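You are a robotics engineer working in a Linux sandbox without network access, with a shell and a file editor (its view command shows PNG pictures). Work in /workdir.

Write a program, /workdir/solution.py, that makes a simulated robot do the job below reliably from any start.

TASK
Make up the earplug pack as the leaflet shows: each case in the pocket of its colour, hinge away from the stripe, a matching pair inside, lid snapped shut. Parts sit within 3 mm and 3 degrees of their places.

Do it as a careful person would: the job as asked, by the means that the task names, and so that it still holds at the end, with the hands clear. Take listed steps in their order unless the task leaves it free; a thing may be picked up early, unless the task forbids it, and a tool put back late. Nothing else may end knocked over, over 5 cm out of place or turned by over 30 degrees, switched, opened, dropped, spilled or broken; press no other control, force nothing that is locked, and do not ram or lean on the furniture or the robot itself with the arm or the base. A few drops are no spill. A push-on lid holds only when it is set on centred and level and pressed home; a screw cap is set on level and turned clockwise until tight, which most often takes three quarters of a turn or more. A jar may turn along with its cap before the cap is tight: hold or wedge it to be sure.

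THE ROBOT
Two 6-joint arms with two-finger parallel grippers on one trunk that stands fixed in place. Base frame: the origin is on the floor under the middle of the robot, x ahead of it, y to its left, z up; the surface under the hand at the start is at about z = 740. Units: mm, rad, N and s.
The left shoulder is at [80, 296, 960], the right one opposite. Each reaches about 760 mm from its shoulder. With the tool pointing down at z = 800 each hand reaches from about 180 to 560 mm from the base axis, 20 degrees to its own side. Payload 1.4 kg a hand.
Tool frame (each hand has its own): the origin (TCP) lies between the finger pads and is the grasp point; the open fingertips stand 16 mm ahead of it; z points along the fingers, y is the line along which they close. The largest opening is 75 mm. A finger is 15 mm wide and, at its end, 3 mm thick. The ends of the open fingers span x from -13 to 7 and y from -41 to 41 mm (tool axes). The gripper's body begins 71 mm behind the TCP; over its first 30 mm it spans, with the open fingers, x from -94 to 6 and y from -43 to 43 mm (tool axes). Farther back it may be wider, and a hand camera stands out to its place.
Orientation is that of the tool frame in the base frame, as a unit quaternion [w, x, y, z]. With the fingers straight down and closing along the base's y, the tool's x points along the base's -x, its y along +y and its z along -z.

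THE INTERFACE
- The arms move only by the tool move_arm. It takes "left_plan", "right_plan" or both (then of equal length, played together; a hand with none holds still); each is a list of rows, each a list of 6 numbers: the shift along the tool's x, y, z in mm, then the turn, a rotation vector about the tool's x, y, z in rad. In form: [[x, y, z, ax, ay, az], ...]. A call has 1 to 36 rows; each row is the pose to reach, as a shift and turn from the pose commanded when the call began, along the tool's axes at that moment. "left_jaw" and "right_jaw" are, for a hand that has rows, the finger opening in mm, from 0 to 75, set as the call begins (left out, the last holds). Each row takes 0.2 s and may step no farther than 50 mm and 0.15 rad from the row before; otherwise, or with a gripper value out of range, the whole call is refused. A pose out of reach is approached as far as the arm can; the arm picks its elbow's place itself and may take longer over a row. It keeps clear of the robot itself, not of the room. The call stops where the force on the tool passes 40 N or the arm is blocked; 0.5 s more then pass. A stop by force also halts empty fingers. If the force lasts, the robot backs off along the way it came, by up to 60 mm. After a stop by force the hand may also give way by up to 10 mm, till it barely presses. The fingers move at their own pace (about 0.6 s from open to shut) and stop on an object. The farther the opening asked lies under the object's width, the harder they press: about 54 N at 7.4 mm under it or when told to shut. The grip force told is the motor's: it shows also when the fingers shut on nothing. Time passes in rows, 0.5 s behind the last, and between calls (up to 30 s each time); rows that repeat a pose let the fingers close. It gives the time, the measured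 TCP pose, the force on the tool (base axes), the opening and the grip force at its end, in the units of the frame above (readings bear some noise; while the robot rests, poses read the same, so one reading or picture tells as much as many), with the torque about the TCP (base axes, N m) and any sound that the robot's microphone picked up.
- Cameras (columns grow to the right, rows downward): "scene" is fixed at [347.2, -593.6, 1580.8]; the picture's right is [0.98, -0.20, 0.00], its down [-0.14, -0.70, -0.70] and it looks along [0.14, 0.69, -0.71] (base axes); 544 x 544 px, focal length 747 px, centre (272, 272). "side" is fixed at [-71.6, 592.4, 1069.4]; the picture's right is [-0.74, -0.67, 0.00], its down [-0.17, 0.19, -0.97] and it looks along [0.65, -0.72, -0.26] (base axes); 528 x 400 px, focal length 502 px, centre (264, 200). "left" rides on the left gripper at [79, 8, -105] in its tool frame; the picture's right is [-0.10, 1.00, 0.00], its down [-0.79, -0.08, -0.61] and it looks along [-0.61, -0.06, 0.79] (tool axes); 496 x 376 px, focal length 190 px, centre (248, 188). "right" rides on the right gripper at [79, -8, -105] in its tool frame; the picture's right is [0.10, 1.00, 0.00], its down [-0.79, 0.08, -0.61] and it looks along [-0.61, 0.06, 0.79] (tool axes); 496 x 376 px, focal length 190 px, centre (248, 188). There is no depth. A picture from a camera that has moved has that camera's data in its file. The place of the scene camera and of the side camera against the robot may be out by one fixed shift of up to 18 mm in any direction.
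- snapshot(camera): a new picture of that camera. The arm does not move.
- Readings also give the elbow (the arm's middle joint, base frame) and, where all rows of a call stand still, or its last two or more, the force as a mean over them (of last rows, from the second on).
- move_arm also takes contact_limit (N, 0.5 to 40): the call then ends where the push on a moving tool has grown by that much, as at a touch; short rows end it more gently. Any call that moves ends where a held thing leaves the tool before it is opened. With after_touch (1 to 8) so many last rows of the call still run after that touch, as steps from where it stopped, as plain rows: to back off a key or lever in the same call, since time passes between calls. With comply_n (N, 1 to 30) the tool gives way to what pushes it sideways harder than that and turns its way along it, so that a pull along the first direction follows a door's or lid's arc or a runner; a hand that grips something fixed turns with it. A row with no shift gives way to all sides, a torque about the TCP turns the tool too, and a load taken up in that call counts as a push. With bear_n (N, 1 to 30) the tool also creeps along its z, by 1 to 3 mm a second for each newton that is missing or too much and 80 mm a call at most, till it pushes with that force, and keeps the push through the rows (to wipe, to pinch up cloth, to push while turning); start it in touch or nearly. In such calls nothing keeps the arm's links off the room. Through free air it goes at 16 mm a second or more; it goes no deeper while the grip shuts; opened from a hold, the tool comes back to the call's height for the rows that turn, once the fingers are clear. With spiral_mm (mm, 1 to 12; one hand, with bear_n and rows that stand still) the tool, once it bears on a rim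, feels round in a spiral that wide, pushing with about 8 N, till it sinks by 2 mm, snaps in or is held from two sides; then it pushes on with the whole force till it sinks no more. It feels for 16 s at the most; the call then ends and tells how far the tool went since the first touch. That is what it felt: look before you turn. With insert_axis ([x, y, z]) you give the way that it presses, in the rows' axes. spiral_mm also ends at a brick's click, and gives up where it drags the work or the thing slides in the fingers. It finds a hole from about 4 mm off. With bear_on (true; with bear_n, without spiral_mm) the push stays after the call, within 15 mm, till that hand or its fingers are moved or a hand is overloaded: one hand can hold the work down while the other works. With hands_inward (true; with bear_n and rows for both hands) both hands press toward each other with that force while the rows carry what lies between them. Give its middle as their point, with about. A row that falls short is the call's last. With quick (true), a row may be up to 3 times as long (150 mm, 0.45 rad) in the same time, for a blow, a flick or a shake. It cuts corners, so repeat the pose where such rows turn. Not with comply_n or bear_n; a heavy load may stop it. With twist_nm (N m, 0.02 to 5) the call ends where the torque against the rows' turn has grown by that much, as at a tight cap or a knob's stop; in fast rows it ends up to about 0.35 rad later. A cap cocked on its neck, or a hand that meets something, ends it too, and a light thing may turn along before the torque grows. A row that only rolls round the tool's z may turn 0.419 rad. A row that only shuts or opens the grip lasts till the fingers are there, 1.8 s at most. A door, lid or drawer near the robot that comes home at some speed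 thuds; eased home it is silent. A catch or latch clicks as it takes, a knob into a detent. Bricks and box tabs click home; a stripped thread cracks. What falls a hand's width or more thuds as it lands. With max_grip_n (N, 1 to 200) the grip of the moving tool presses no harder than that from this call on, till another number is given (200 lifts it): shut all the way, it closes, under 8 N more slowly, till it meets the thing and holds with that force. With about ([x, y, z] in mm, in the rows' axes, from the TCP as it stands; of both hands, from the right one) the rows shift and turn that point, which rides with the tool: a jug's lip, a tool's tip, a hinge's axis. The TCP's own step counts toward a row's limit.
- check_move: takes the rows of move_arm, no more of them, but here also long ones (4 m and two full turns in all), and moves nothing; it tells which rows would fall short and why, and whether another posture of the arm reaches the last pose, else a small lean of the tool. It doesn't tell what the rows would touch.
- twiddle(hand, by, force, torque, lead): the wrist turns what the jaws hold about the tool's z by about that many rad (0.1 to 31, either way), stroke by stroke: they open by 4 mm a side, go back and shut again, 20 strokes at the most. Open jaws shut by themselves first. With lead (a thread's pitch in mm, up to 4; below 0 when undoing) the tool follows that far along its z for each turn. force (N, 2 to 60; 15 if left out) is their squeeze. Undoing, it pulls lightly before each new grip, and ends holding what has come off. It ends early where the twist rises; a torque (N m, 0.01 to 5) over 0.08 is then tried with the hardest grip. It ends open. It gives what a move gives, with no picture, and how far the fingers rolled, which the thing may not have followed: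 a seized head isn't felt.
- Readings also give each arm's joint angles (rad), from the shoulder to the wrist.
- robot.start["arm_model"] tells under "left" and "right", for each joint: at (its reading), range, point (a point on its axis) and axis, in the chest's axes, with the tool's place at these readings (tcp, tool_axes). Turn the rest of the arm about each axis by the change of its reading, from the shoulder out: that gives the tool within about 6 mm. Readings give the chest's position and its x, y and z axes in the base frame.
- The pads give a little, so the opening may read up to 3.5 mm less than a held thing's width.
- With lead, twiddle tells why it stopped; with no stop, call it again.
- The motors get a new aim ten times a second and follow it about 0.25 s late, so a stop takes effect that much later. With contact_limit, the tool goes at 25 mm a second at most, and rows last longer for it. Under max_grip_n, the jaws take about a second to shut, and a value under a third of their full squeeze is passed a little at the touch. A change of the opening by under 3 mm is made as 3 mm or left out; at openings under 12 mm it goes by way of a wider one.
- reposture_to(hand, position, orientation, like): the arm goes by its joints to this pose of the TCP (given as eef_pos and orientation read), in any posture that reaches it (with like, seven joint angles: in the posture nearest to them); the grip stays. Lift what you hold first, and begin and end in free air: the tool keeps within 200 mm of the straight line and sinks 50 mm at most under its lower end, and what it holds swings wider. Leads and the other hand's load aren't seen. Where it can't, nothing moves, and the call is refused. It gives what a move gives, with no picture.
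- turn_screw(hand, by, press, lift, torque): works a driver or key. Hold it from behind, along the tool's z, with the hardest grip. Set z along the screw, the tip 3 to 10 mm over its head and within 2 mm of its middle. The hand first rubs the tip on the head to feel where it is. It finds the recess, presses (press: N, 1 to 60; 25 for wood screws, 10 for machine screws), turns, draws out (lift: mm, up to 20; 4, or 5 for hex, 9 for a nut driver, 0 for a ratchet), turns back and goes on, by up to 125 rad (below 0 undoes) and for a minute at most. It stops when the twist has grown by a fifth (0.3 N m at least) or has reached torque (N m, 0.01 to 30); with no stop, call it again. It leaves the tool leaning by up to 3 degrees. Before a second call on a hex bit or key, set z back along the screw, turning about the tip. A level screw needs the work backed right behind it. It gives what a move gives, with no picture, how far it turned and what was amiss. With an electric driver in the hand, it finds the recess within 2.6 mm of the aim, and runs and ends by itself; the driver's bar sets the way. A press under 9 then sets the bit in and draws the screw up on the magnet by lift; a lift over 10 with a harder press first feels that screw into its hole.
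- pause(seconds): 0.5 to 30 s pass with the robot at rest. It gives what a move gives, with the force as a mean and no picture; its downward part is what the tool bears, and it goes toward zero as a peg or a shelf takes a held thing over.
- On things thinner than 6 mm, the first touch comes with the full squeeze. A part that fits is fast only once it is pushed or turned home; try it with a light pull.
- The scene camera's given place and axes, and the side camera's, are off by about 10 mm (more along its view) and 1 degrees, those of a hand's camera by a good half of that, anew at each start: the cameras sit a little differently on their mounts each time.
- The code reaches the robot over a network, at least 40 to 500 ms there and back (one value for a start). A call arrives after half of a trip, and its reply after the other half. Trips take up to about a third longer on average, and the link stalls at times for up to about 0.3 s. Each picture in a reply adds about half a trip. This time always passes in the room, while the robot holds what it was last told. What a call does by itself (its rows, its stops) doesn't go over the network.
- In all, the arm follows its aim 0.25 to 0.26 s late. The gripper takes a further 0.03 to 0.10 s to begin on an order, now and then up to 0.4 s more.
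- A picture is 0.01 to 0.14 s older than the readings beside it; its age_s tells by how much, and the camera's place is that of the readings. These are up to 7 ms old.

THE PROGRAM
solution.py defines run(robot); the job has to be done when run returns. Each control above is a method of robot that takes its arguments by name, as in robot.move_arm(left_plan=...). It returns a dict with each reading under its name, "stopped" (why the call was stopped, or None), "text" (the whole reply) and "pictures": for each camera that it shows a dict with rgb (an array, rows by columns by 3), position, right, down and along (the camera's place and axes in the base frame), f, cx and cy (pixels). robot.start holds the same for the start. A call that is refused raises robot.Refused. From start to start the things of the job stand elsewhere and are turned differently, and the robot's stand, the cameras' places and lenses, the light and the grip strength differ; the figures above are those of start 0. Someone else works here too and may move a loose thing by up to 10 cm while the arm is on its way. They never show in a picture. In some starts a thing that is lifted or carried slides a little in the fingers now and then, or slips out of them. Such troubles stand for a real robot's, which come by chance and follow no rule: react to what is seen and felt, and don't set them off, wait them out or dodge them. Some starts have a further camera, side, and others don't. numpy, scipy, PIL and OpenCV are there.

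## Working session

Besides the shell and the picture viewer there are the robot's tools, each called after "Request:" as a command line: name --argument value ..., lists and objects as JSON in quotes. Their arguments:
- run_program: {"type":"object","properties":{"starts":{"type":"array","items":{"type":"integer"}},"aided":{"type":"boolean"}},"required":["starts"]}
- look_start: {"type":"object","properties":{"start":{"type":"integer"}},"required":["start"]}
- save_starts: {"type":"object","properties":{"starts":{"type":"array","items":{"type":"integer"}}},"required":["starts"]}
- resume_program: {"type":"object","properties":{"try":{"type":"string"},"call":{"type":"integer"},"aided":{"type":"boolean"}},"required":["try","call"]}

Start 0 reads:
clock: 0.0
left_eef_pos: [316.1, 239.2, 963.9]
left_orientation: [0.003, 0.004, 1.0, 0.005]
left_force: [-0.6, 0.2, -0.7]
left_wrist_torque: [0.03, -0.03, -0.02]
left_gripper_width: 74.9
left_grip_force: 0.0
left_joint angles: [0.208, 0.129, 0.0, 1.752, 1.258, 1.581, 0.199]
left_elbow: [113.1, 289.1, 1222.0]
right_eef_pos: [286.2, -432.2, 1010.4]
right_orientation: [-0.001, 0.005, 1.0, -0.003]
right_force: [-0.3, 0.4, 1.5]
right_wrist_torque: [0.0, 0.01, -0.01]
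right_gripper_width: 74.9
right_grip_force: 0.1
right_joint angles: [-0.454, 0.112, 0.0, 1.585, 1.442, 1.578, -0.443]
right_elbow: [105.0, -322.0, 1222.0]
chest position: [0.1, 0.0, 960.0]
chest axes: [[1.0, 0.0004, 0.0], [-0.0004, 1.0, 0.0], [0.0, 0.0, 1.0]]
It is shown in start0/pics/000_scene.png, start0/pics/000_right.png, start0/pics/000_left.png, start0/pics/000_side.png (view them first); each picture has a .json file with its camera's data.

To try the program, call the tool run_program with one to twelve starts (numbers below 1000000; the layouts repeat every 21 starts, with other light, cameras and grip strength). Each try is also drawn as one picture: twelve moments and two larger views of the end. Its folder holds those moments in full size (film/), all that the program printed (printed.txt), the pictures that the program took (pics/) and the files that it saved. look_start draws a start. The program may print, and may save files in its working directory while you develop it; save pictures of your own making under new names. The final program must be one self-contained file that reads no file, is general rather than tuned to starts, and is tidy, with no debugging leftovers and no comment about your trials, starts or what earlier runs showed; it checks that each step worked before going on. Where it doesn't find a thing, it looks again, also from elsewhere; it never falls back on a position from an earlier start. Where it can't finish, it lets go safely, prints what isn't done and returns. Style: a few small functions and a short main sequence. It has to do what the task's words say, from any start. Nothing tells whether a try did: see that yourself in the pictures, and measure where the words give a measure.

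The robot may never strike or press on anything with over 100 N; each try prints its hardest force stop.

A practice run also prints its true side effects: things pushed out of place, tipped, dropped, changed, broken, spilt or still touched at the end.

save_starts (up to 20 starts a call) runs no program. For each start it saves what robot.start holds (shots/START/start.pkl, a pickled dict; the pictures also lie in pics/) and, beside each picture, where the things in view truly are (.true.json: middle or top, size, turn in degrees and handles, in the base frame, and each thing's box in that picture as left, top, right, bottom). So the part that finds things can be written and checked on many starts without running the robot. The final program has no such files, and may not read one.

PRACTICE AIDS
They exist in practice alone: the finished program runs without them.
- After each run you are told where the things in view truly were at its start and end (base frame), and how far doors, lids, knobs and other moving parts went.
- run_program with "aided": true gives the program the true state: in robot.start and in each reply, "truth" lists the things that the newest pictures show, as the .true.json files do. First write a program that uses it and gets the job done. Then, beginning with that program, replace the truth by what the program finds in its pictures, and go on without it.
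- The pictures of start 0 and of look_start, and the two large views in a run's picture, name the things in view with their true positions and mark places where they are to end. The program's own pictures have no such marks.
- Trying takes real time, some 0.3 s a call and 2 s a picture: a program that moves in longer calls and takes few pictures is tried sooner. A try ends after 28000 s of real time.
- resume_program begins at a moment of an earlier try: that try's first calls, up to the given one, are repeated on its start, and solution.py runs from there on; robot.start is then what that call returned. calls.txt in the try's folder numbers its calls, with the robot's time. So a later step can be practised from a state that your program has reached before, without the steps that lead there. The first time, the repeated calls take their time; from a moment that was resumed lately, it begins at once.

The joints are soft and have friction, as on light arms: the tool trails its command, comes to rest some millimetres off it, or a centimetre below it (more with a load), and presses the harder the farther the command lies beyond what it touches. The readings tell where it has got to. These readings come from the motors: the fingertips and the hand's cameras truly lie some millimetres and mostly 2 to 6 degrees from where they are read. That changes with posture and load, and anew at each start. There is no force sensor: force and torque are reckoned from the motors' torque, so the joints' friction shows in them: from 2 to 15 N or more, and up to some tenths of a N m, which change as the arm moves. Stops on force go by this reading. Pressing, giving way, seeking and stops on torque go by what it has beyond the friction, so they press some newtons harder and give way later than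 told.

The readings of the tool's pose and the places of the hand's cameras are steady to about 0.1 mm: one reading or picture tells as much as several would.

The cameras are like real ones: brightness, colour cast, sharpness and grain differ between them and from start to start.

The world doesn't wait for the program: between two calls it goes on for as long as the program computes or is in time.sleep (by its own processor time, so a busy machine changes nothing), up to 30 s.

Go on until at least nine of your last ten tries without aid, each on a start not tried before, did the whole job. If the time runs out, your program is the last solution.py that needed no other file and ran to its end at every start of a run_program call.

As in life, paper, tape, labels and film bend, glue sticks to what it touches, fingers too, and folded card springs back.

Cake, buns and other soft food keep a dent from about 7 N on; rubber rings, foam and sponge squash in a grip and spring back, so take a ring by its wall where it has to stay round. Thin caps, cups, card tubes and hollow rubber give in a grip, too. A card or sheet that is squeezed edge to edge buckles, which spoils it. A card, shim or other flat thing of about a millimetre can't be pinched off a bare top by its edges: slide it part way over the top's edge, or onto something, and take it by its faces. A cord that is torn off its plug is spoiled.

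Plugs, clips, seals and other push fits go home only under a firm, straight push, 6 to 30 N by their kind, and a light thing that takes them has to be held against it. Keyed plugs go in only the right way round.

```bash
cd /workdir; ls -laR . | head -60; for f in start0/pics/*.json; do echo $f; cat $f; echo; done; nproc; free -g
```

```text
.:
total 16
drwxr-xr-x  4 agent agent 4096 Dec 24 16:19 .
drwxr-xr-x 22 root  root  4096 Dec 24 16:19 ..
drwxr-xr-x  2 agent agent 4096 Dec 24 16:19 pics
drwxr-xr-x  3 agent agent 4096 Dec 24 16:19 start0

./pics:
total 8
drwxr-xr-x 2 agent agent 4096 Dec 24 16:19 .
drwxr-xr-x 4 agent agent 4096 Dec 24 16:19 ..

./start0:
total 12
drwxr-xr-x 3 agent agent 4096 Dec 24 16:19 .
drwxr-xr-x 4 agent agent 4096 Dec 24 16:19 ..
drwxr-xr-x 2 agent agent 4096 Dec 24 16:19 pics

./start0/pics:
total 1252
drwxr-xr-x 2 agent agent   4096 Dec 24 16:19 .
drwxr-xr-x 3 agent agent   4096 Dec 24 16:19 ..
-rw-r--r-- 1 agent agent    197 Jan  1  1970 000_left.json
-rw-r--r-- 1 agent agent 235623 Jan  1  1970 000_left.png
-rw-r--r-- 1 agent agent    197 Jan  1  1970 000_right.json
-rw-r--r-- 1 agent agent 267188 Jan  1  1970 000_right.png
-rw-r--r-- 1 agent agent    197 Jan  1  1970 000_scene.json
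-rw-r--r-- 1 agent agent 460887 Jan  1  1970 000_scene.png
-rw-r--r-- 1 agent agent    197 Jan  1  1970 000_side.json
-rw-r--r-- 1 agent agent 284112 Jan  1  1970 000_side.png
start0/pics/000_left.json
{"position": [237.1, 246.0, 1069.3], "right": [0.1061, 0.9943, 0.0107], "down": [0.7835, -0.0903, 0.6147], "along": [0.6122, -0.0569, -0.7887], "f": 189.9, "cx": 248.0, "cy": 188.0, "age_s": 0.046}
start0/pics/000_right.json
{"position": [206.4, -439.3, 1115.2], "right": [-0.0874, 0.9961, -0.0063], "down": [0.7891, 0.0731, 0.6099], "along": [0.608, 0.0483, -0.7925], "f": 189.9, "cx": 248.0, "cy": 188.0, "age_s": 0.034}
start0/pics/000_scene.json
{"position": [347.2, -593.6, 1580.8], "right": [0.9804, -0.1968, 0.0], "down": [-0.1406, -0.7004, -0.6998], "along": [0.1377, 0.6861, -0.7144], "f": 747.3, "cx": 272.0, "cy": 272.0, "age_s": 0.023}
start0/pics/000_side.json
{"position": [-71.6, 592.4, 1069.4], "right": [-0.7426, -0.6697, 0.0], "down": [-0.1738, 0.1927, -0.9657], "along": [0.6468, -0.7171, -0.2595], "f": 502.0, "cx": 264.0, "cy": 200.0, "age_s": 0.019}
2
               total        used        free      shared  buff/cache   available
Mem:               3           0           3           0           0           3
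Swap:              0           0           0
```

View /workdir/start0/pics/000_scene.png

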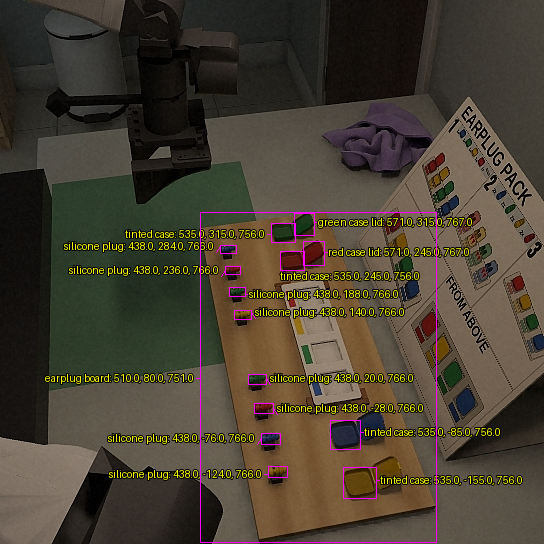

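View /workdir/start0/pics/000_right.png

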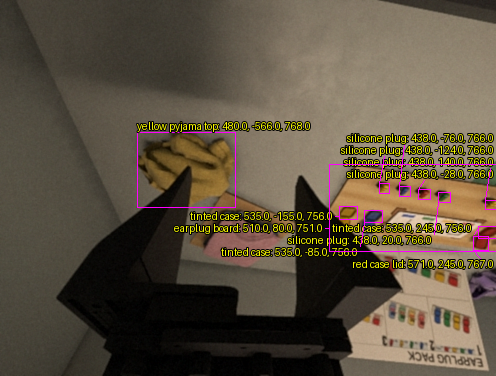

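View /workdir/start0/pics/000_left.png

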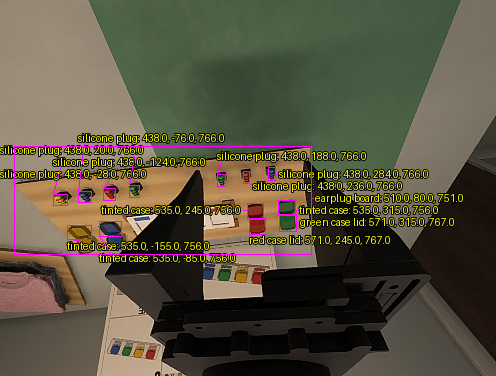

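View /workdir/start0/pics/000_side.png

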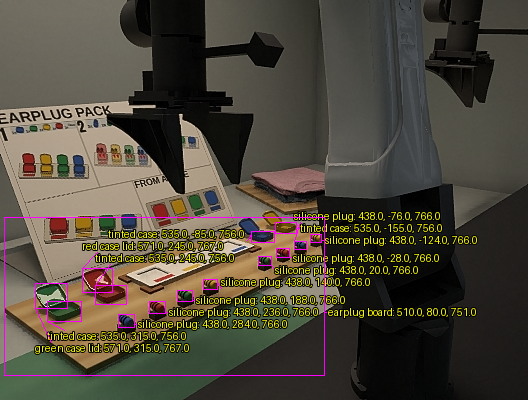

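Request:
save_starts --starts '[0,1,2,3,4,5,6,7,8,9,10,11,12,13,14,15,16,17,18,19]'

```text
shots/0: start.pkl, pics/000_scene.true.json, pics/000_right.true.json, pics/000_left.true.json, pics/000_side.true.json
shots/1: start.pkl, pics/000_scene.true.json, pics/000_right.true.json, pics/000_left.true.json, pics/000_side.true.json
shots/2: start.pkl, pics/000_scene.true.json, pics/000_right.true.json, pics/000_left.true.json, pics/000_side.true.json
shots/3: start.pkl, pics/000_scene.true.json, pics/000_right.true.json, pics/000_left.true.json, pics/000_side.true.json
shots/4: start.pkl, pics/000_scene.true.json, pics/000_right.true.json, pics/000_left.true.json, pics/000_side.true.json
shots/5: start.pkl, pics/000_scene.true.json, pics/000_right.true.json, pics/000_left.true.json, pics/000_side.true.json
shots/6: start.pkl, pics/000_scene.true.json, pics/000_right.true.json, pics/000_left.true.json, pics/000_side.true.json
shots/7: start.pkl, pics/000_scene.true.json, pics/000_right.true.json, pics/000_left.true.json, pics/000_side.true.json
shots/8: start.pkl, pics/000_scene.true.json, pics/000_right.true.json, pics/000_left.true.json, pics/000_side.true.json
shots/9: start.pkl, pics/000_scene.true.json, pics/000_right.true.json, pics/000_left.true.json, pics/000_side.true.json
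shots/10: start.pkl, pics/000_scene.true.json, pics/000_right.true.json, pics/000_left.true.json, pics/000_side.true.json
shots/11: start.pkl, pics/000_scene.true.json, pics/000_right.true.json, pics/000_left.true.json, pics/000_side.true.json
shots/12: start.pkl, pics/000_scene.true.json, pics/000_right.true.json, pics/000_left.true.json, pics/000_side.true.json
shots/13: start.pkl, pics/000_scene.true.json, pics/000_right.true.json, pics/000_left.true.json, pics/000_side.true.json
shots/14: start.pkl, pics/000_scene.true.json, pics/000_right.true.json, pics/000_left.true.json, pics/000_side.true.json
shots/15: start.pkl, pics/000_scene.true.json, pics/000_right.true.json, pics/000_left.true.json, pics/000_side.true.json
shots/16: start.pkl, pics/000_scene.true.json, pics/000_right.true.json, pics/000_left.true.json, pics/000_side.true.json
shots/17: start.pkl, pics/000_scene.true.json, pics/000_right.true.json, pics/000_left.true.json, pics/000_side.true.json
shots/18: start.pkl, pics/000_scene.true.json, pics/000_right.true.json, pics/000_left.true.json, pics/000_side.true.json
shots/19: start.pkl, pics/000_scene.true.json, pics/000_right.true.json, pics/000_left.true.json, pics/000_side.true.json
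```

Request:
save_starts --starts '[20,21,22,23,24,25,26,27,28,29,30,31,32,33,34,35,36,37,38,39]'

```text
shots/20: start.pkl, pics/000_scene.true.json, pics/000_right.true.json, pics/000_left.true.json, pics/000_side.true.json
shots/21: start.pkl, pics/000_scene.true.json, pics/000_right.true.json, pics/000_left.true.json, pics/000_side.true.json
shots/22: start.pkl, pics/000_scene.true.json, pics/000_right.true.json, pics/000_left.true.json, pics/000_side.true.json
shots/23: start.pkl, pics/000_scene.true.json, pics/000_right.true.json, pics/000_left.true.json, pics/000_side.true.json
shots/24: start.pkl, pics/000_scene.true.json, pics/000_right.true.json, pics/000_left.true.json, pics/000_side.true.json
shots/25: start.pkl, pics/000_scene.true.json, pics/000_right.true.json, pics/000_left.true.json, pics/000_side.true.json
shots/26: start.pkl, pics/000_scene.true.json, pics/000_right.true.json, pics/000_left.true.json, pics/000_side.true.json
shots/27: start.pkl, pics/000_scene.true.json, pics/000_right.true.json, pics/000_left.true.json, pics/000_side.true.json
shots/28: start.pkl, pics/000_scene.true.json, pics/000_right.true.json, pics/000_left.true.json, pics/000_side.true.json
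shots/29: start.pkl, pics/000_scene.true.json, pics/000_right.true.json, pics/000_left.true.json, pics/000_side.true.json
shots/30: start.pkl, pics/000_scene.true.json, pics/000_right.true.json, pics/000_left.true.json, pics/000_side.true.json
shots/31: start.pkl, pics/000_scene.true.json, pics/000_right.true.json, pics/000_left.true.json, pics/000_side.true.json
shots/32: start.pkl, pics/000_scene.true.json, pics/000_right.true.json, pics/000_left.true.json, pics/000_side.true.json
shots/33: start.pkl, pics/000_scene.true.json, pics/000_right.true.json, pics/000_left.true.json, pics/000_side.true.json
shots/34: start.pkl, pics/000_scene.true.json, pics/000_right.true.json, pics/000_left.true.json, pics/000_side.true.json
shots/35: start.pkl, pics/000_scene.true.json, pics/000_right.true.json, pics/000_left.true.json, pics/000_side.true.json
shots/36: start.pkl, pics/000_scene.true.json, pics/000_right.true.json, pics/000_left.true.json, pics/000_side.true.json
shots/37: start.pkl, pics/000_scene.true.json, pics/000_right.true.json, pics/000_left.true.json, pics/000_side.true.json
shots/38: start.pkl, pics/000_scene.true.json, pics/000_right.true.json, pics/000_left.true.json, pics/000_side.true.json
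shots/39: start.pkl, pics/000_scene.true.json, pics/000_right.true.json, pics/000_left.true.json, pics/000_side.true.json
```

```bash
cd /workdir; ls -R shots/0; cat shots/0/pics/000_scene.true.json; echo; python3 -c "
import pickle
s=pickle.load(open('shots/0/start.pkl','rb'))
for k,v in s.items():
    if k=='pictures':
        for c,p in v.items(): print(c,{a:(b if a!='rgb' else b.shape) for a,b in p.items()})
    else: print(k,':',v)
"; python3 -c "import cv2,scipy,numpy,sys;print(cv2.__version__,scipy.__version__,numpy.__version__,sys.version)"; pip list 2>/dev/null
```

```text
shots/0:
pics
start.pkl

shots/0/pics:
000_left.json
000_left.png
000_left.true.json
000_right.json
000_right.png
000_right.true.json
000_scene.json
000_scene.png
000_scene.true.json
000_side.json
000_side.png
000_side.true.json
{"time_s": 0.0, "things": [{"name": "tinted case", "centre": [535.0, 245.0, 756.0], "size": [35.0, 35.0, 10.0], "yaw": -90.0, "tilt": 0, "foot_top_z": [751.0, 762.0], "box": [280, 251, 304, 270]}, {"name": "silicone plug", "centre": [438.0, -28.0, 766.0], "size": [11.0, 24.0, 11.0], "yaw": -90.0, "tilt": 0, "foot_top_z": [760.0, 771.0], "box": [254, 403, 273, 413]}, {"name": "silicone plug", "centre": [438.0, 236.0, 766.0], "size": [11.0, 24.0, 11.0], "yaw": -90.0, "tilt": 0, "foot_top_z": [760.0, 771.0], "box": [225, 266, 240, 274]}, {"name": "tinted case", "centre": [535.0, -155.0, 756.0], "size": [35.0, 35.0, 10.0], "yaw": -90.0, "tilt": 0, "foot_top_z": [751.0, 762.0], "box": [343, 467, 376, 498]}, {"name": "silicone plug", "centre": [438.0, 140.0, 766.0], "size": [11.0, 24.0, 11.0], "yaw": -90.0, "tilt": 0, "foot_top_z": [760.0, 771.0], "box": [234, 310, 251, 319]}, {"name": "silicone plug", "centre": [438.0, -124.0, 766.0], "size": [11.0, 24.0, 11.0], "yaw": -90.0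, "tilt": 0, "foot_top_z": [760.0, 771.0], "box": [268, 466, 287, 477]}, {"name": "tinted case", "centre": [535.0, 315.0, 756.0], "size": [35.0, 35.0, 10.0], "yaw": -90.0, "tilt": 0, "foot_top_z": [751.0, 762.0], "box": [271, 223, 295, 242]}, {"name": "silicone plug", "centre": [438.0, 188.0, 766.0], "size": [11.0, 24.0, 11.0], "yaw": -90.0, "tilt": 0, "foot_top_z": [760.0, 771.0], "box": [229, 287, 245, 296]}, {"name": "silicone plug", "centre": [438.0, 20.0, 766.0], "size": [11.0, 24.0, 11.0], "yaw": -90.0, "tilt": 0, "foot_top_z": [760.0, 771.0], "box": [248, 374, 266, 384]}, {"name": "tinted case", "centre": [535.0, -85.0, 756.0], "size": [35.0, 35.0, 10.0], "yaw": -90.0, "tilt": 0, "foot_top_z": [751.0, 762.0], "box": [330, 420, 360, 449]}, {"name": "silicone plug", "centre": [438.0, -76.0, 766.0], "size": [11.0, 24.0, 11.0], "yaw": -90.0, "tilt": 0, "foot_top_z": [760.0, 771.0], "box": [261, 433, 280, 444]}, {"name": "silicone plug", "centre": [438.0, 284.0, 766.0], "size": [11.0, 24.0, 11.0], "yaw": -90.0, "tilt": 0, "foot_top_z": [760.0, 771.0], "box": [220, 245, 236, 253]}, {"name": "red case lid", "centre": [571.0, 245.0, 767.0], "handles": [[584.0, 245.0, 780.0]], "moves": "turns", "axis": [0.0, 1.0, 0.0], "pivot": [553.0, 245.0, 761.0], "now": 146.3, "shut_open": [0.0, 170.0], "box": [303, 241, 324, 265]}, {"name": "green case lid", "centre": [571.0, 315.0, 767.0], "handles": [[584.0, 315.0, 780.0]], "moves": "turns", "axis": [0.0, 1.0, 0.0], "pivot": [553.0, 315.0, 761.0], "now": 146.3, "shut_open": [0.0, 170.0], "box": [294, 213, 314, 235]}, {"name": "earplug board", "centre": [510.0, 80.0, 751.0], "size": [560.0, 220.0, 22.0], "yaw": -90.0, "tilt": 0, "foot_top_z": [740.0, 762.0], "box": [200, 212, 436, 542]}, {"name": "yellow pyjama top", "centre": [480.0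, -566.0, 768.0], "corners": [[389.0, -488.0, 753.0], [465.0, -677.0, 751.0], [597.0, -614.0, 748.0], [485.0, -466.0, 778.0]], "top_z": 813.0, "own_corners": [[417.0, -548.0, 742.0], [446.0, -635.0, 742.0], [476.0, -662.0, 741.0], [436.0, -483.0, 741.0]], "lies_open": 0.2, "neck": [580.0, -586.0, 742.0]}]}
stopped : None
text : clock: 0.0
left_eef_pos: [316.1, 239.2, 963.9]
left_orientation: [0.003, 0.004, 1.0, 0.005]
left_force: [-0.6, 0.2, -0.7]
left_wrist_torque: [0.03, -0.03, -0.02]
left_gripper_width: 74.9
left_grip_force: 0.0
left_joint angles: [0.208, 0.129, 0.0, 1.752, 1.258, 1.581, 0.199]
left_elbow: [113.1, 289.1, 1222.0]
right_eef_pos: [286.2, -432.2, 1010.4]
right_orientation: [-0.001, 0.005, 1.0, -0.003]
right_force: [-0.3, 0.4, 1.5]
right_wrist_torque: [0.0, 0.01, -0.01]
right_gripper_width: 74.9
right_grip_force: 0.1
right_joint angles: [-0.454, 0.112, 0.0, 1.585, 1.442, 1.578, -0.443]
right_elbow: [105.0, -322.0, 1222.0]
chest position: [0.1, 0.0, 960.0]
chest axes: [[1.0, 0.0004, 0.0], [-0.0004, 1.0, 0.0], [0.0, 0.0, 1.0]]
clock : 0.0
left_eef_pos : [316.1, 239.2, 963.9]
left_orientation : [0.003, 0.004, 1.0, 0.005]
left_force : [-0.6, 0.2, -0.7]
left_wrist_torque : [0.03, -0.03, -0.02]
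left_gripper_width : 74.9
left_grip_force : 0.0
left_joint angles : [0.208, 0.129, 0.0, 1.752, 1.258, 1.581, 0.199]
left_elbow : [113.1, 289.1, 1222.0]
right_eef_pos : [286.2, -432.2, 1010.4]
right_orientation : [-0.001, 0.005, 1.0, -0.003]
right_force : [-0.3, 0.4, 1.5]
right_wrist_torque : [0.0, 0.01, -0.01]
right_gripper_width : 74.9
right_grip_force : 0.1
right_joint angles : [-0.454, 0.112, 0.0, 1.585, 1.442, 1.578, -0.443]
right_elbow : [105.0, -322.0, 1222.0]
chest position : [0.1, 0.0, 960.0]
chest axes : [[1.0, 0.0004, 0.0], [-0.0004, 1.0, 0.0], [0.0, 0.0, 1.0]]
scene {'position': array([ 347.2, -593.6, 1580.8]), 'right': array([ 0.9804, -0.1968,  0.    ]), 'down': array([-0.1406, -0.7004, -0.6998]), 'along': array([ 0.1377,  0.6861, -0.7144]), 'f': 747.3, 'cx': 272.0, 'cy': 272.0, 'age_s': 0.023, 'rgb': (544, 544, 3)}
right {'position': array([ 206.4, -439.3, 1115.2]), 'right': array([-0.0874,  0.9961, -0.0063]), 'down': array([0.7891, 0.0731, 0.6099]), 'along': array([ 0.608 ,  0.0483, -0.7925]), 'f': 189.9, 'cx': 248.0, 'cy': 188.0, 'age_s': 0.034, 'rgb': (376, 496, 3)}
left {'position': array([ 237.1,  246. , 1069.3]), 'right': array([0.1061, 0.9943, 0.0107]), 'down': array([ 0.7835, -0.0903,  0.6147]), 'along': array([ 0.6122, -0.0569, -0.7887]), 'f': 189.9, 'cx': 248.0, 'cy': 188.0, 'age_s': 0.046, 'rgb': (376, 496, 3)}
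side {'position': array([ -71.6,  592.4, 1069.4]), 'right': array([-0.7426, -0.6697,  0.    ]), 'down': array([-0.1738,  0.1927, -0.9657]), 'along': array([ 0.6468, -0.7171, -0.2595]), 'f': 502.0, 'cx': 264.0, 'cy': 200.0, 'age_s': 0.019, 'rgb': (400, 528, 3)}
arm_model : {'left': {'at': [0.20752, 0.12863, 0.0, 1.75144, 1.25803, 1.58144, 0.19844], 'range': [[-2.58309, 3.01942], [-1.53589, 2.05949], [0.0, 0.0], [0.03491, 3.05433], [-1.53589, 1.53589], [0.03491, 3.10669], [-2.05949, 2.05949]], 'point': [[60.0, 300.0, -40.9], [79.6, 295.9, 0.0], [79.6, 295.9, 0.0], [112.7, 288.9, 261.8], [358.9, 237.1, 244.4], [397.9, 228.9, 170.5], [359.4, 237.4, 135.1]], 'axis': [[0.0, 0.0, -1.0], [0.206, 0.9786, 0.0], [0.0, 0.0, 0.0], [0.206, 0.9786, 0.0], [0.206, 0.9786, 0.0], [0.9786, -0.206, 0.0034], [-0.0055, -0.0096, 0.9999]], 'slides': [False, False, False, False, False, False, False], 'tcp': [316.1, 239.0, 3.9], 'tool_axes': [[-0.9999, 0.009, -0.0054], [0.0089, 0.9999, 0.0097], [0.0055, 0.0096, -0.9999]]}, 'right': {'at': [-0.45326, 0.11257, 0.0, 1.58528, 1.44182, 1.57743, -0.44314], 'range': [[-2.58309, 3.01942], [-1.53589, 2.05949], [0.0, 0.0], [0.03491, 3.05433], [-1.53589, 1.53589], [0.03491, 3.10669], [-2.05949, 2.05949]], 'point': [[60.0, -300.0, -40.9], [78.0, -308.7, 0.0], [78.0, -308.7, 0.0], [104.6, -321.7, 262.3], [330.0, -431.5, 290.8], [365.6, -448.8, 216.9], [330.0, -431.8, 181.5]], 'axis': [[0.0, 0.0, 1.0], [0.4379, 0.899, 0.0], [0.0, 0.0, 0.0], [0.4379, 0.899, 0.0], [0.4379, 0.899, 0.0], [-0.899, 0.4379, -0.002], [-0.0011, -0.0068, -1.0]], 'slides': [False, False, False, False, False, False, False], 'tcp': [285.9, -432.2, 50.6], 'tool_axes': [[-1.0, 0.0101, 0.001], [0.0101, 0.9999, -0.0068], [-0.0011, -0.0068, -1.0]]}}
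4.12.0 1.16.1 2.3.5 3.13.15 (main, Aug  5 2026, 12:25:43) [GCC 15.3.0]
```

```bash
cd /workdir; mkdir -p v; cat > mont.py <<'EOF'
import sys,pickle,cv2,numpy as np
def up(im,s): return cv2.resize(im,None,fx=s,fy=s,interpolation=cv2.INTER_CUBIC)
def gam(im,g=0.7):
    return (255*(im/255.)**g).astype(np.uint8)
EOF
python3 -c "
from mont import *
im=cv2.imread('shots/0/pics/000_scene.png')
cv2.imwrite('v/a.png',gam(up(im[80:544,180:544],3)))
im=cv2.imread('shots/0/pics/000_side.png')
cv2.imwrite('v/b.png',gam(up(im[80:400,0:350],4)))
ims=[cv2.imread(f'shots/{i}/pics/000_scene.png') for i in range(21)]
print([i.shape for i in ims])
ims=[cv2.resize(i,(480,480)) for i in ims]
cv2.imwrite('v/c.png',np.vstack([np.hstack(ims[r*4:r*4+4]) for r in range(3)]))
cv2.imwrite('v/d.png',np.vstack([np.hstack(ims[12+r*3:12+r*3+3]) for r in range(3)]))
"
```

```text
[(544, 544, 3), (544, 544, 3), (544, 544, 3), (544, 544, 3), (544, 544, 3), (544, 544, 3), (544, 544, 3), (544, 544, 3), (544, 544, 3), (544, 544, 3), (544, 544, 3), (544, 544, 3), (544, 544, 3), (544, 544, 3), (544, 544, 3), (544, 544, 3), (544, 544, 3), (544, 544, 3), (544, 544, 3), (544, 544, 3), (544, 544, 3)]
```

View /workdir/v/a.png

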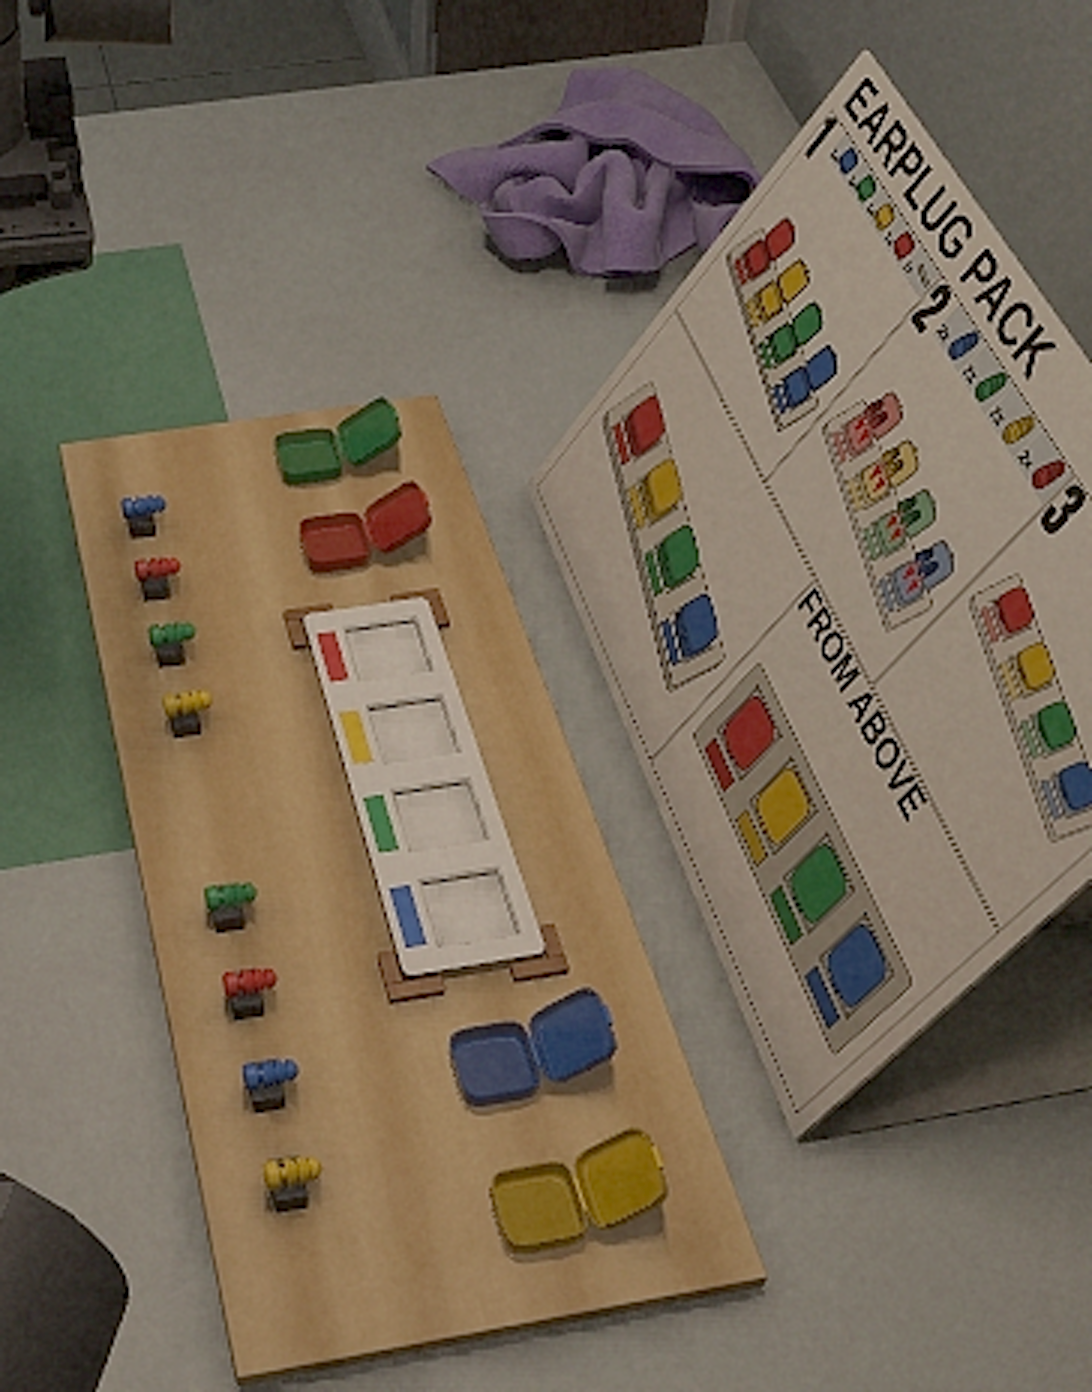

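View /workdir/v/b.png

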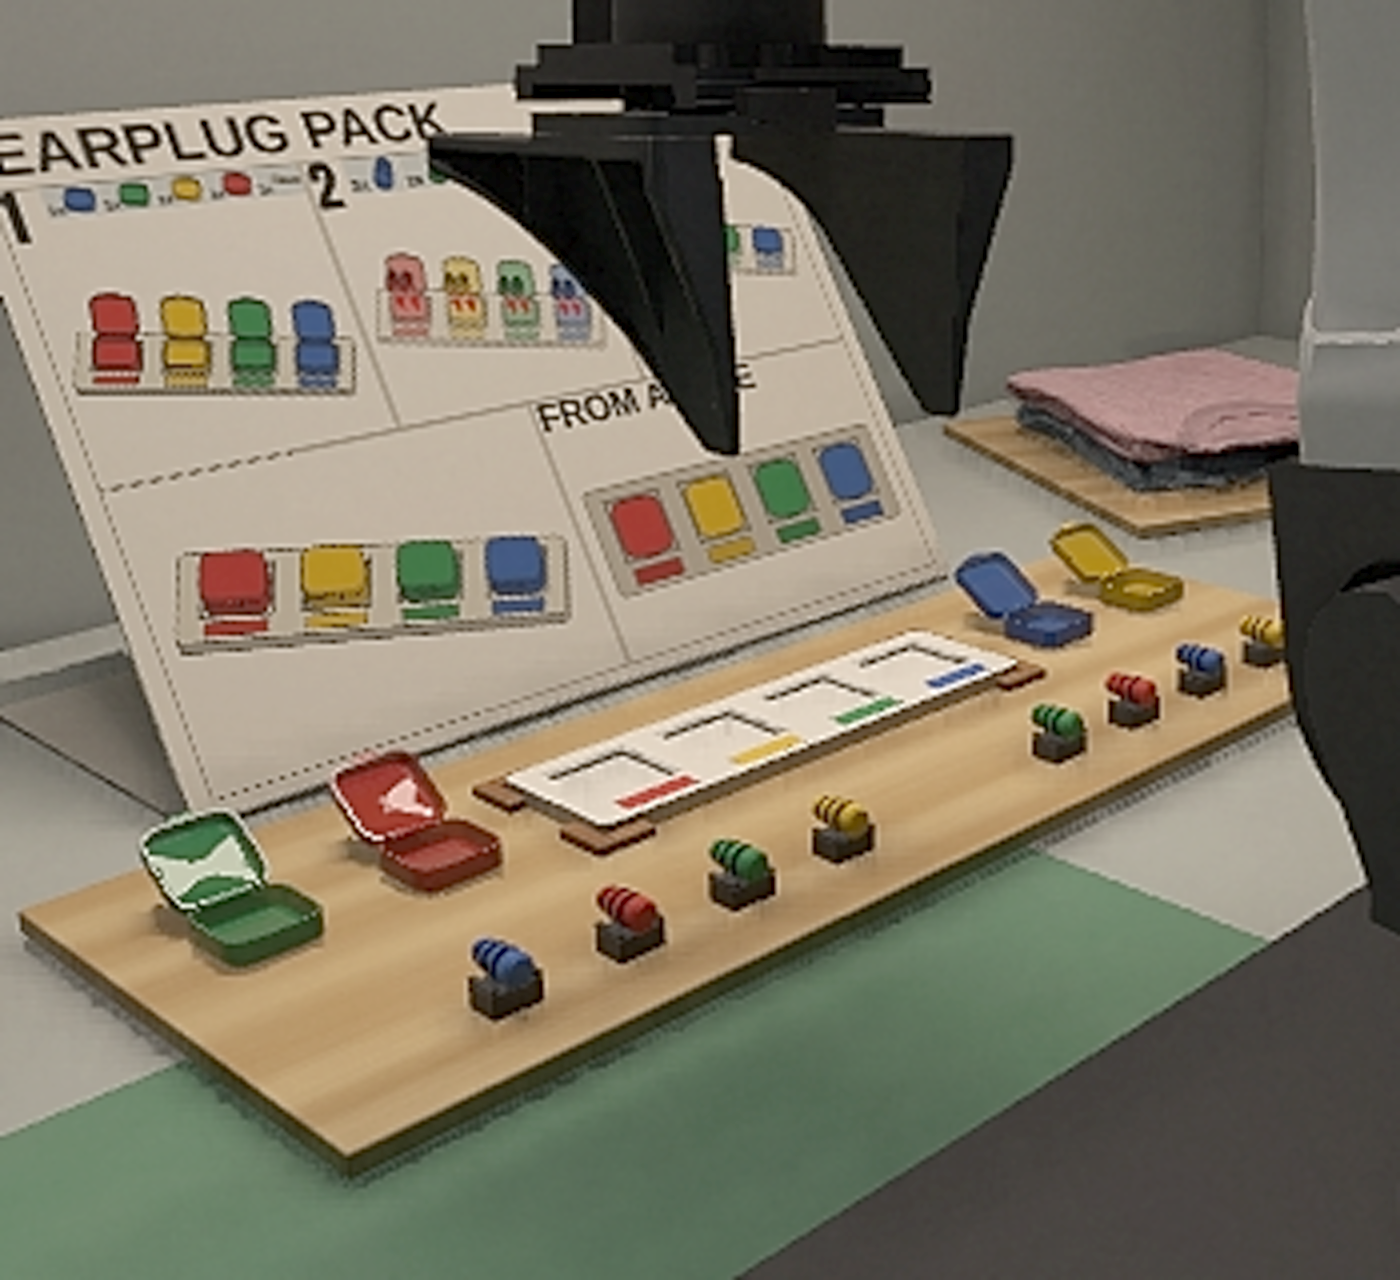

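View /workdir/v/c.png

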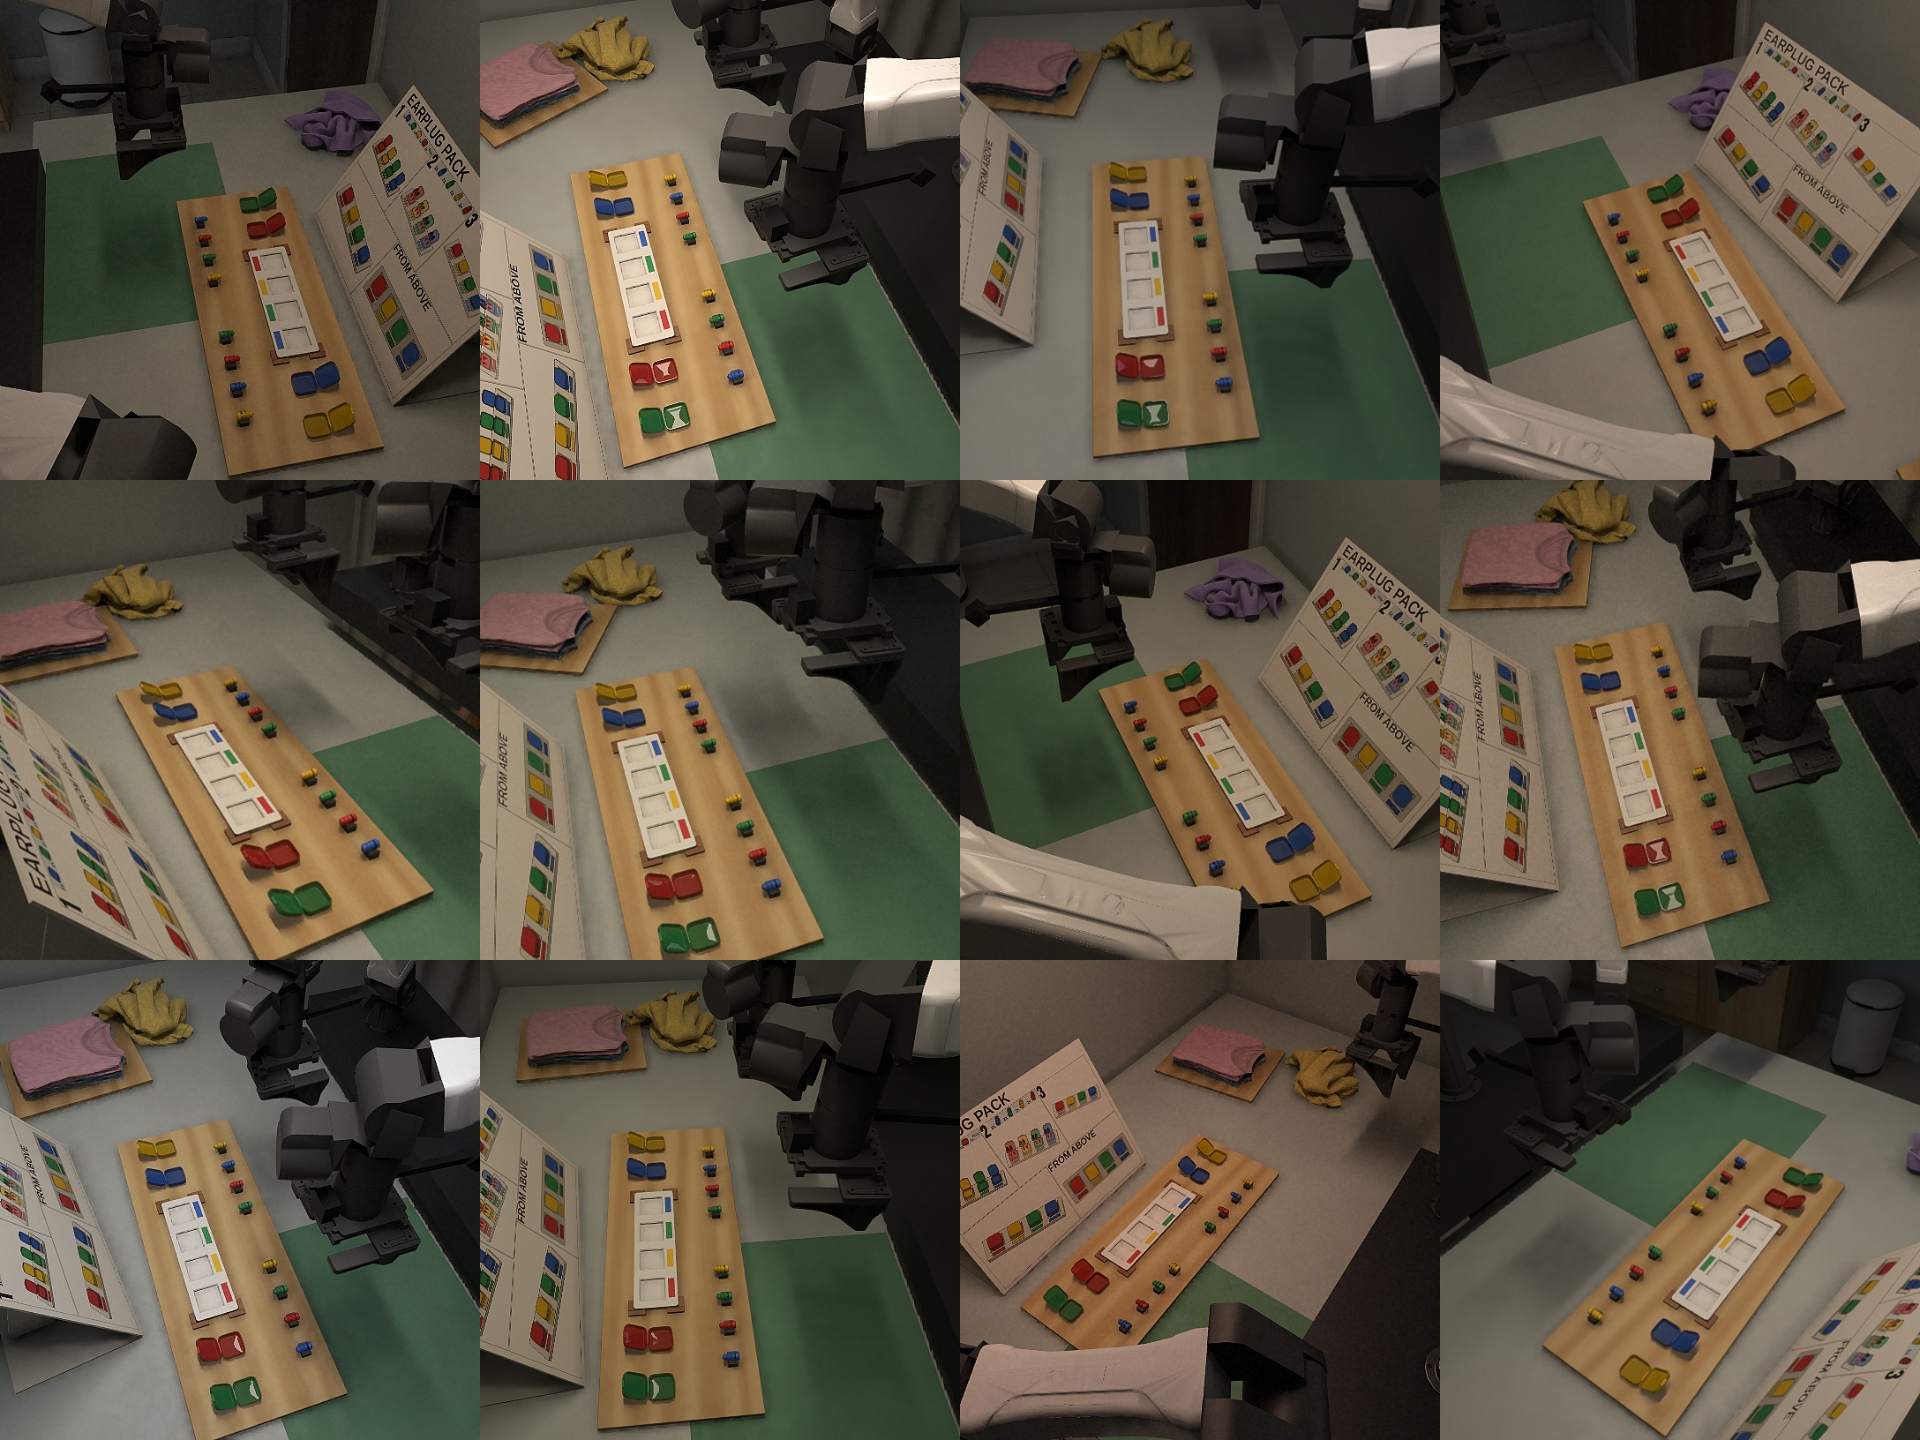

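```bash
cd /workdir; python3 -c "
import json,glob,pickle,numpy as np
for i in range(0,24):
    T={}
    for f in glob.glob(f'shots/{i}/pics/*.true.json'):
        for t in json.load(open(f))['things']:
            T[(t['name'],tuple(t['centre']))]=t
    s=pickle.load(open(f'shots/{i}/start.pkl','rb'))
    b=[t for t in T.values() if t['name']=='earplug board'][0]
    print(i,'board',b['centre'],b['yaw'],list(s['pictures']),s['left_eef_pos'],s['right_eef_pos'],s['chest position'],s['chest axes'][0])
    a=np.radians(b['yaw']+90);R=np.array([[np.cos(a),np.sin(a)],[-np.sin(a),np.cos(a)]])
    c=np.array(b['centre'][:2])
    for n in ['tinted case','silicone plug']:
        print('   ',n,sorted([(*np.round(R@(np.array(t['centre'][:2])-c)).astype(int).tolist(),round(t['yaw']-b['yaw'])) for t in T.values() if t['name']==n],key=lambda x:x[1]))
    print('   ',[(t['name'],t.get('now')) for t in T.values() if t['name'] not in('tinted case','silicone plug','earplug board')])
"
```

```text
0 board [510.0, 80.0, 751.0] -90.0 ['scene', 'right', 'left', 'side'] [316.1, 239.2, 963.9] [286.2, -432.2, 1010.4] [0.1, 0.0, 960.0] [1.0, 0.0004, 0.0]
    tinted case [(25, -235, 0), (25, -165, 0), (25, 165, 0), (25, 235, 0)]
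    silicone plug [(-72, -204, 0), (-72, -156, 0), (-72, -108, 0), (-72, -60, 0), (-72, 60, 0), (-72, 108, 0), (-72, 156, 0), (-72, 204, 0)]
    [('red case lid', 146.3), ('green case lid', 146.3), ('yellow pyjama top', None)]
1 board [510.0, -20.0, 751.0] -90.0 ['scene', 'right', 'left', 'side'] [305.8, 132.0, 964.1] [288.8, -164.0, 998.0] [0.2, 0.1, 960.0] [1.0, 0.0, 0.0]
    tinted case [(25, -235, 0), (25, -165, 0), (25, 165, 0), (25, 235, 0)]
    silicone plug [(-72, -204, 0), (-72, -156, 0), (-72, -108, 0), (-72, -60, 0), (-72, 60, 0), (-72, 108, 0), (-72, 156, 0), (-72, 204, 0)]
    [('red case lid', 146.3), ('green case lid', 146.3), ('pack tray', None)]
2 board [510.0, 80.0, 751.0] -90.0 ['scene', 'right', 'left', 'side'] [323.1, 226.6, 963.1] [282.8, -430.9, 960.1] [0.1, -0.0, 960.0] [1.0, 0.0, 0.0]
    tinted case [(25, -235, 0), (25, -165, 0), (25, 165, 0), (25, 235, 0)]
    silicone plug [(-72, -204, 0), (-72, -156, 0), (-72, -108, 0), (-72, -60, 0), (-72, 60, 0), (-72, 108, 0), (-72, 156, 0), (-72, 204, 0)]
    [('yellow pyjama top', None), ('red case lid', 146.3), ('green case lid', 146.3)]Traceback (most recent call last):
  File "<string>", line 9, in <module>
    b=[t for t in T.values() if t['name']=='earplug board'][0]
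      ~~~~~~~~~~~~~~~~~~~~~~~~~~~~~~~~~~~~~~~~~~~~~~~~~~~~~^^^
IndexError: list index out of range
```

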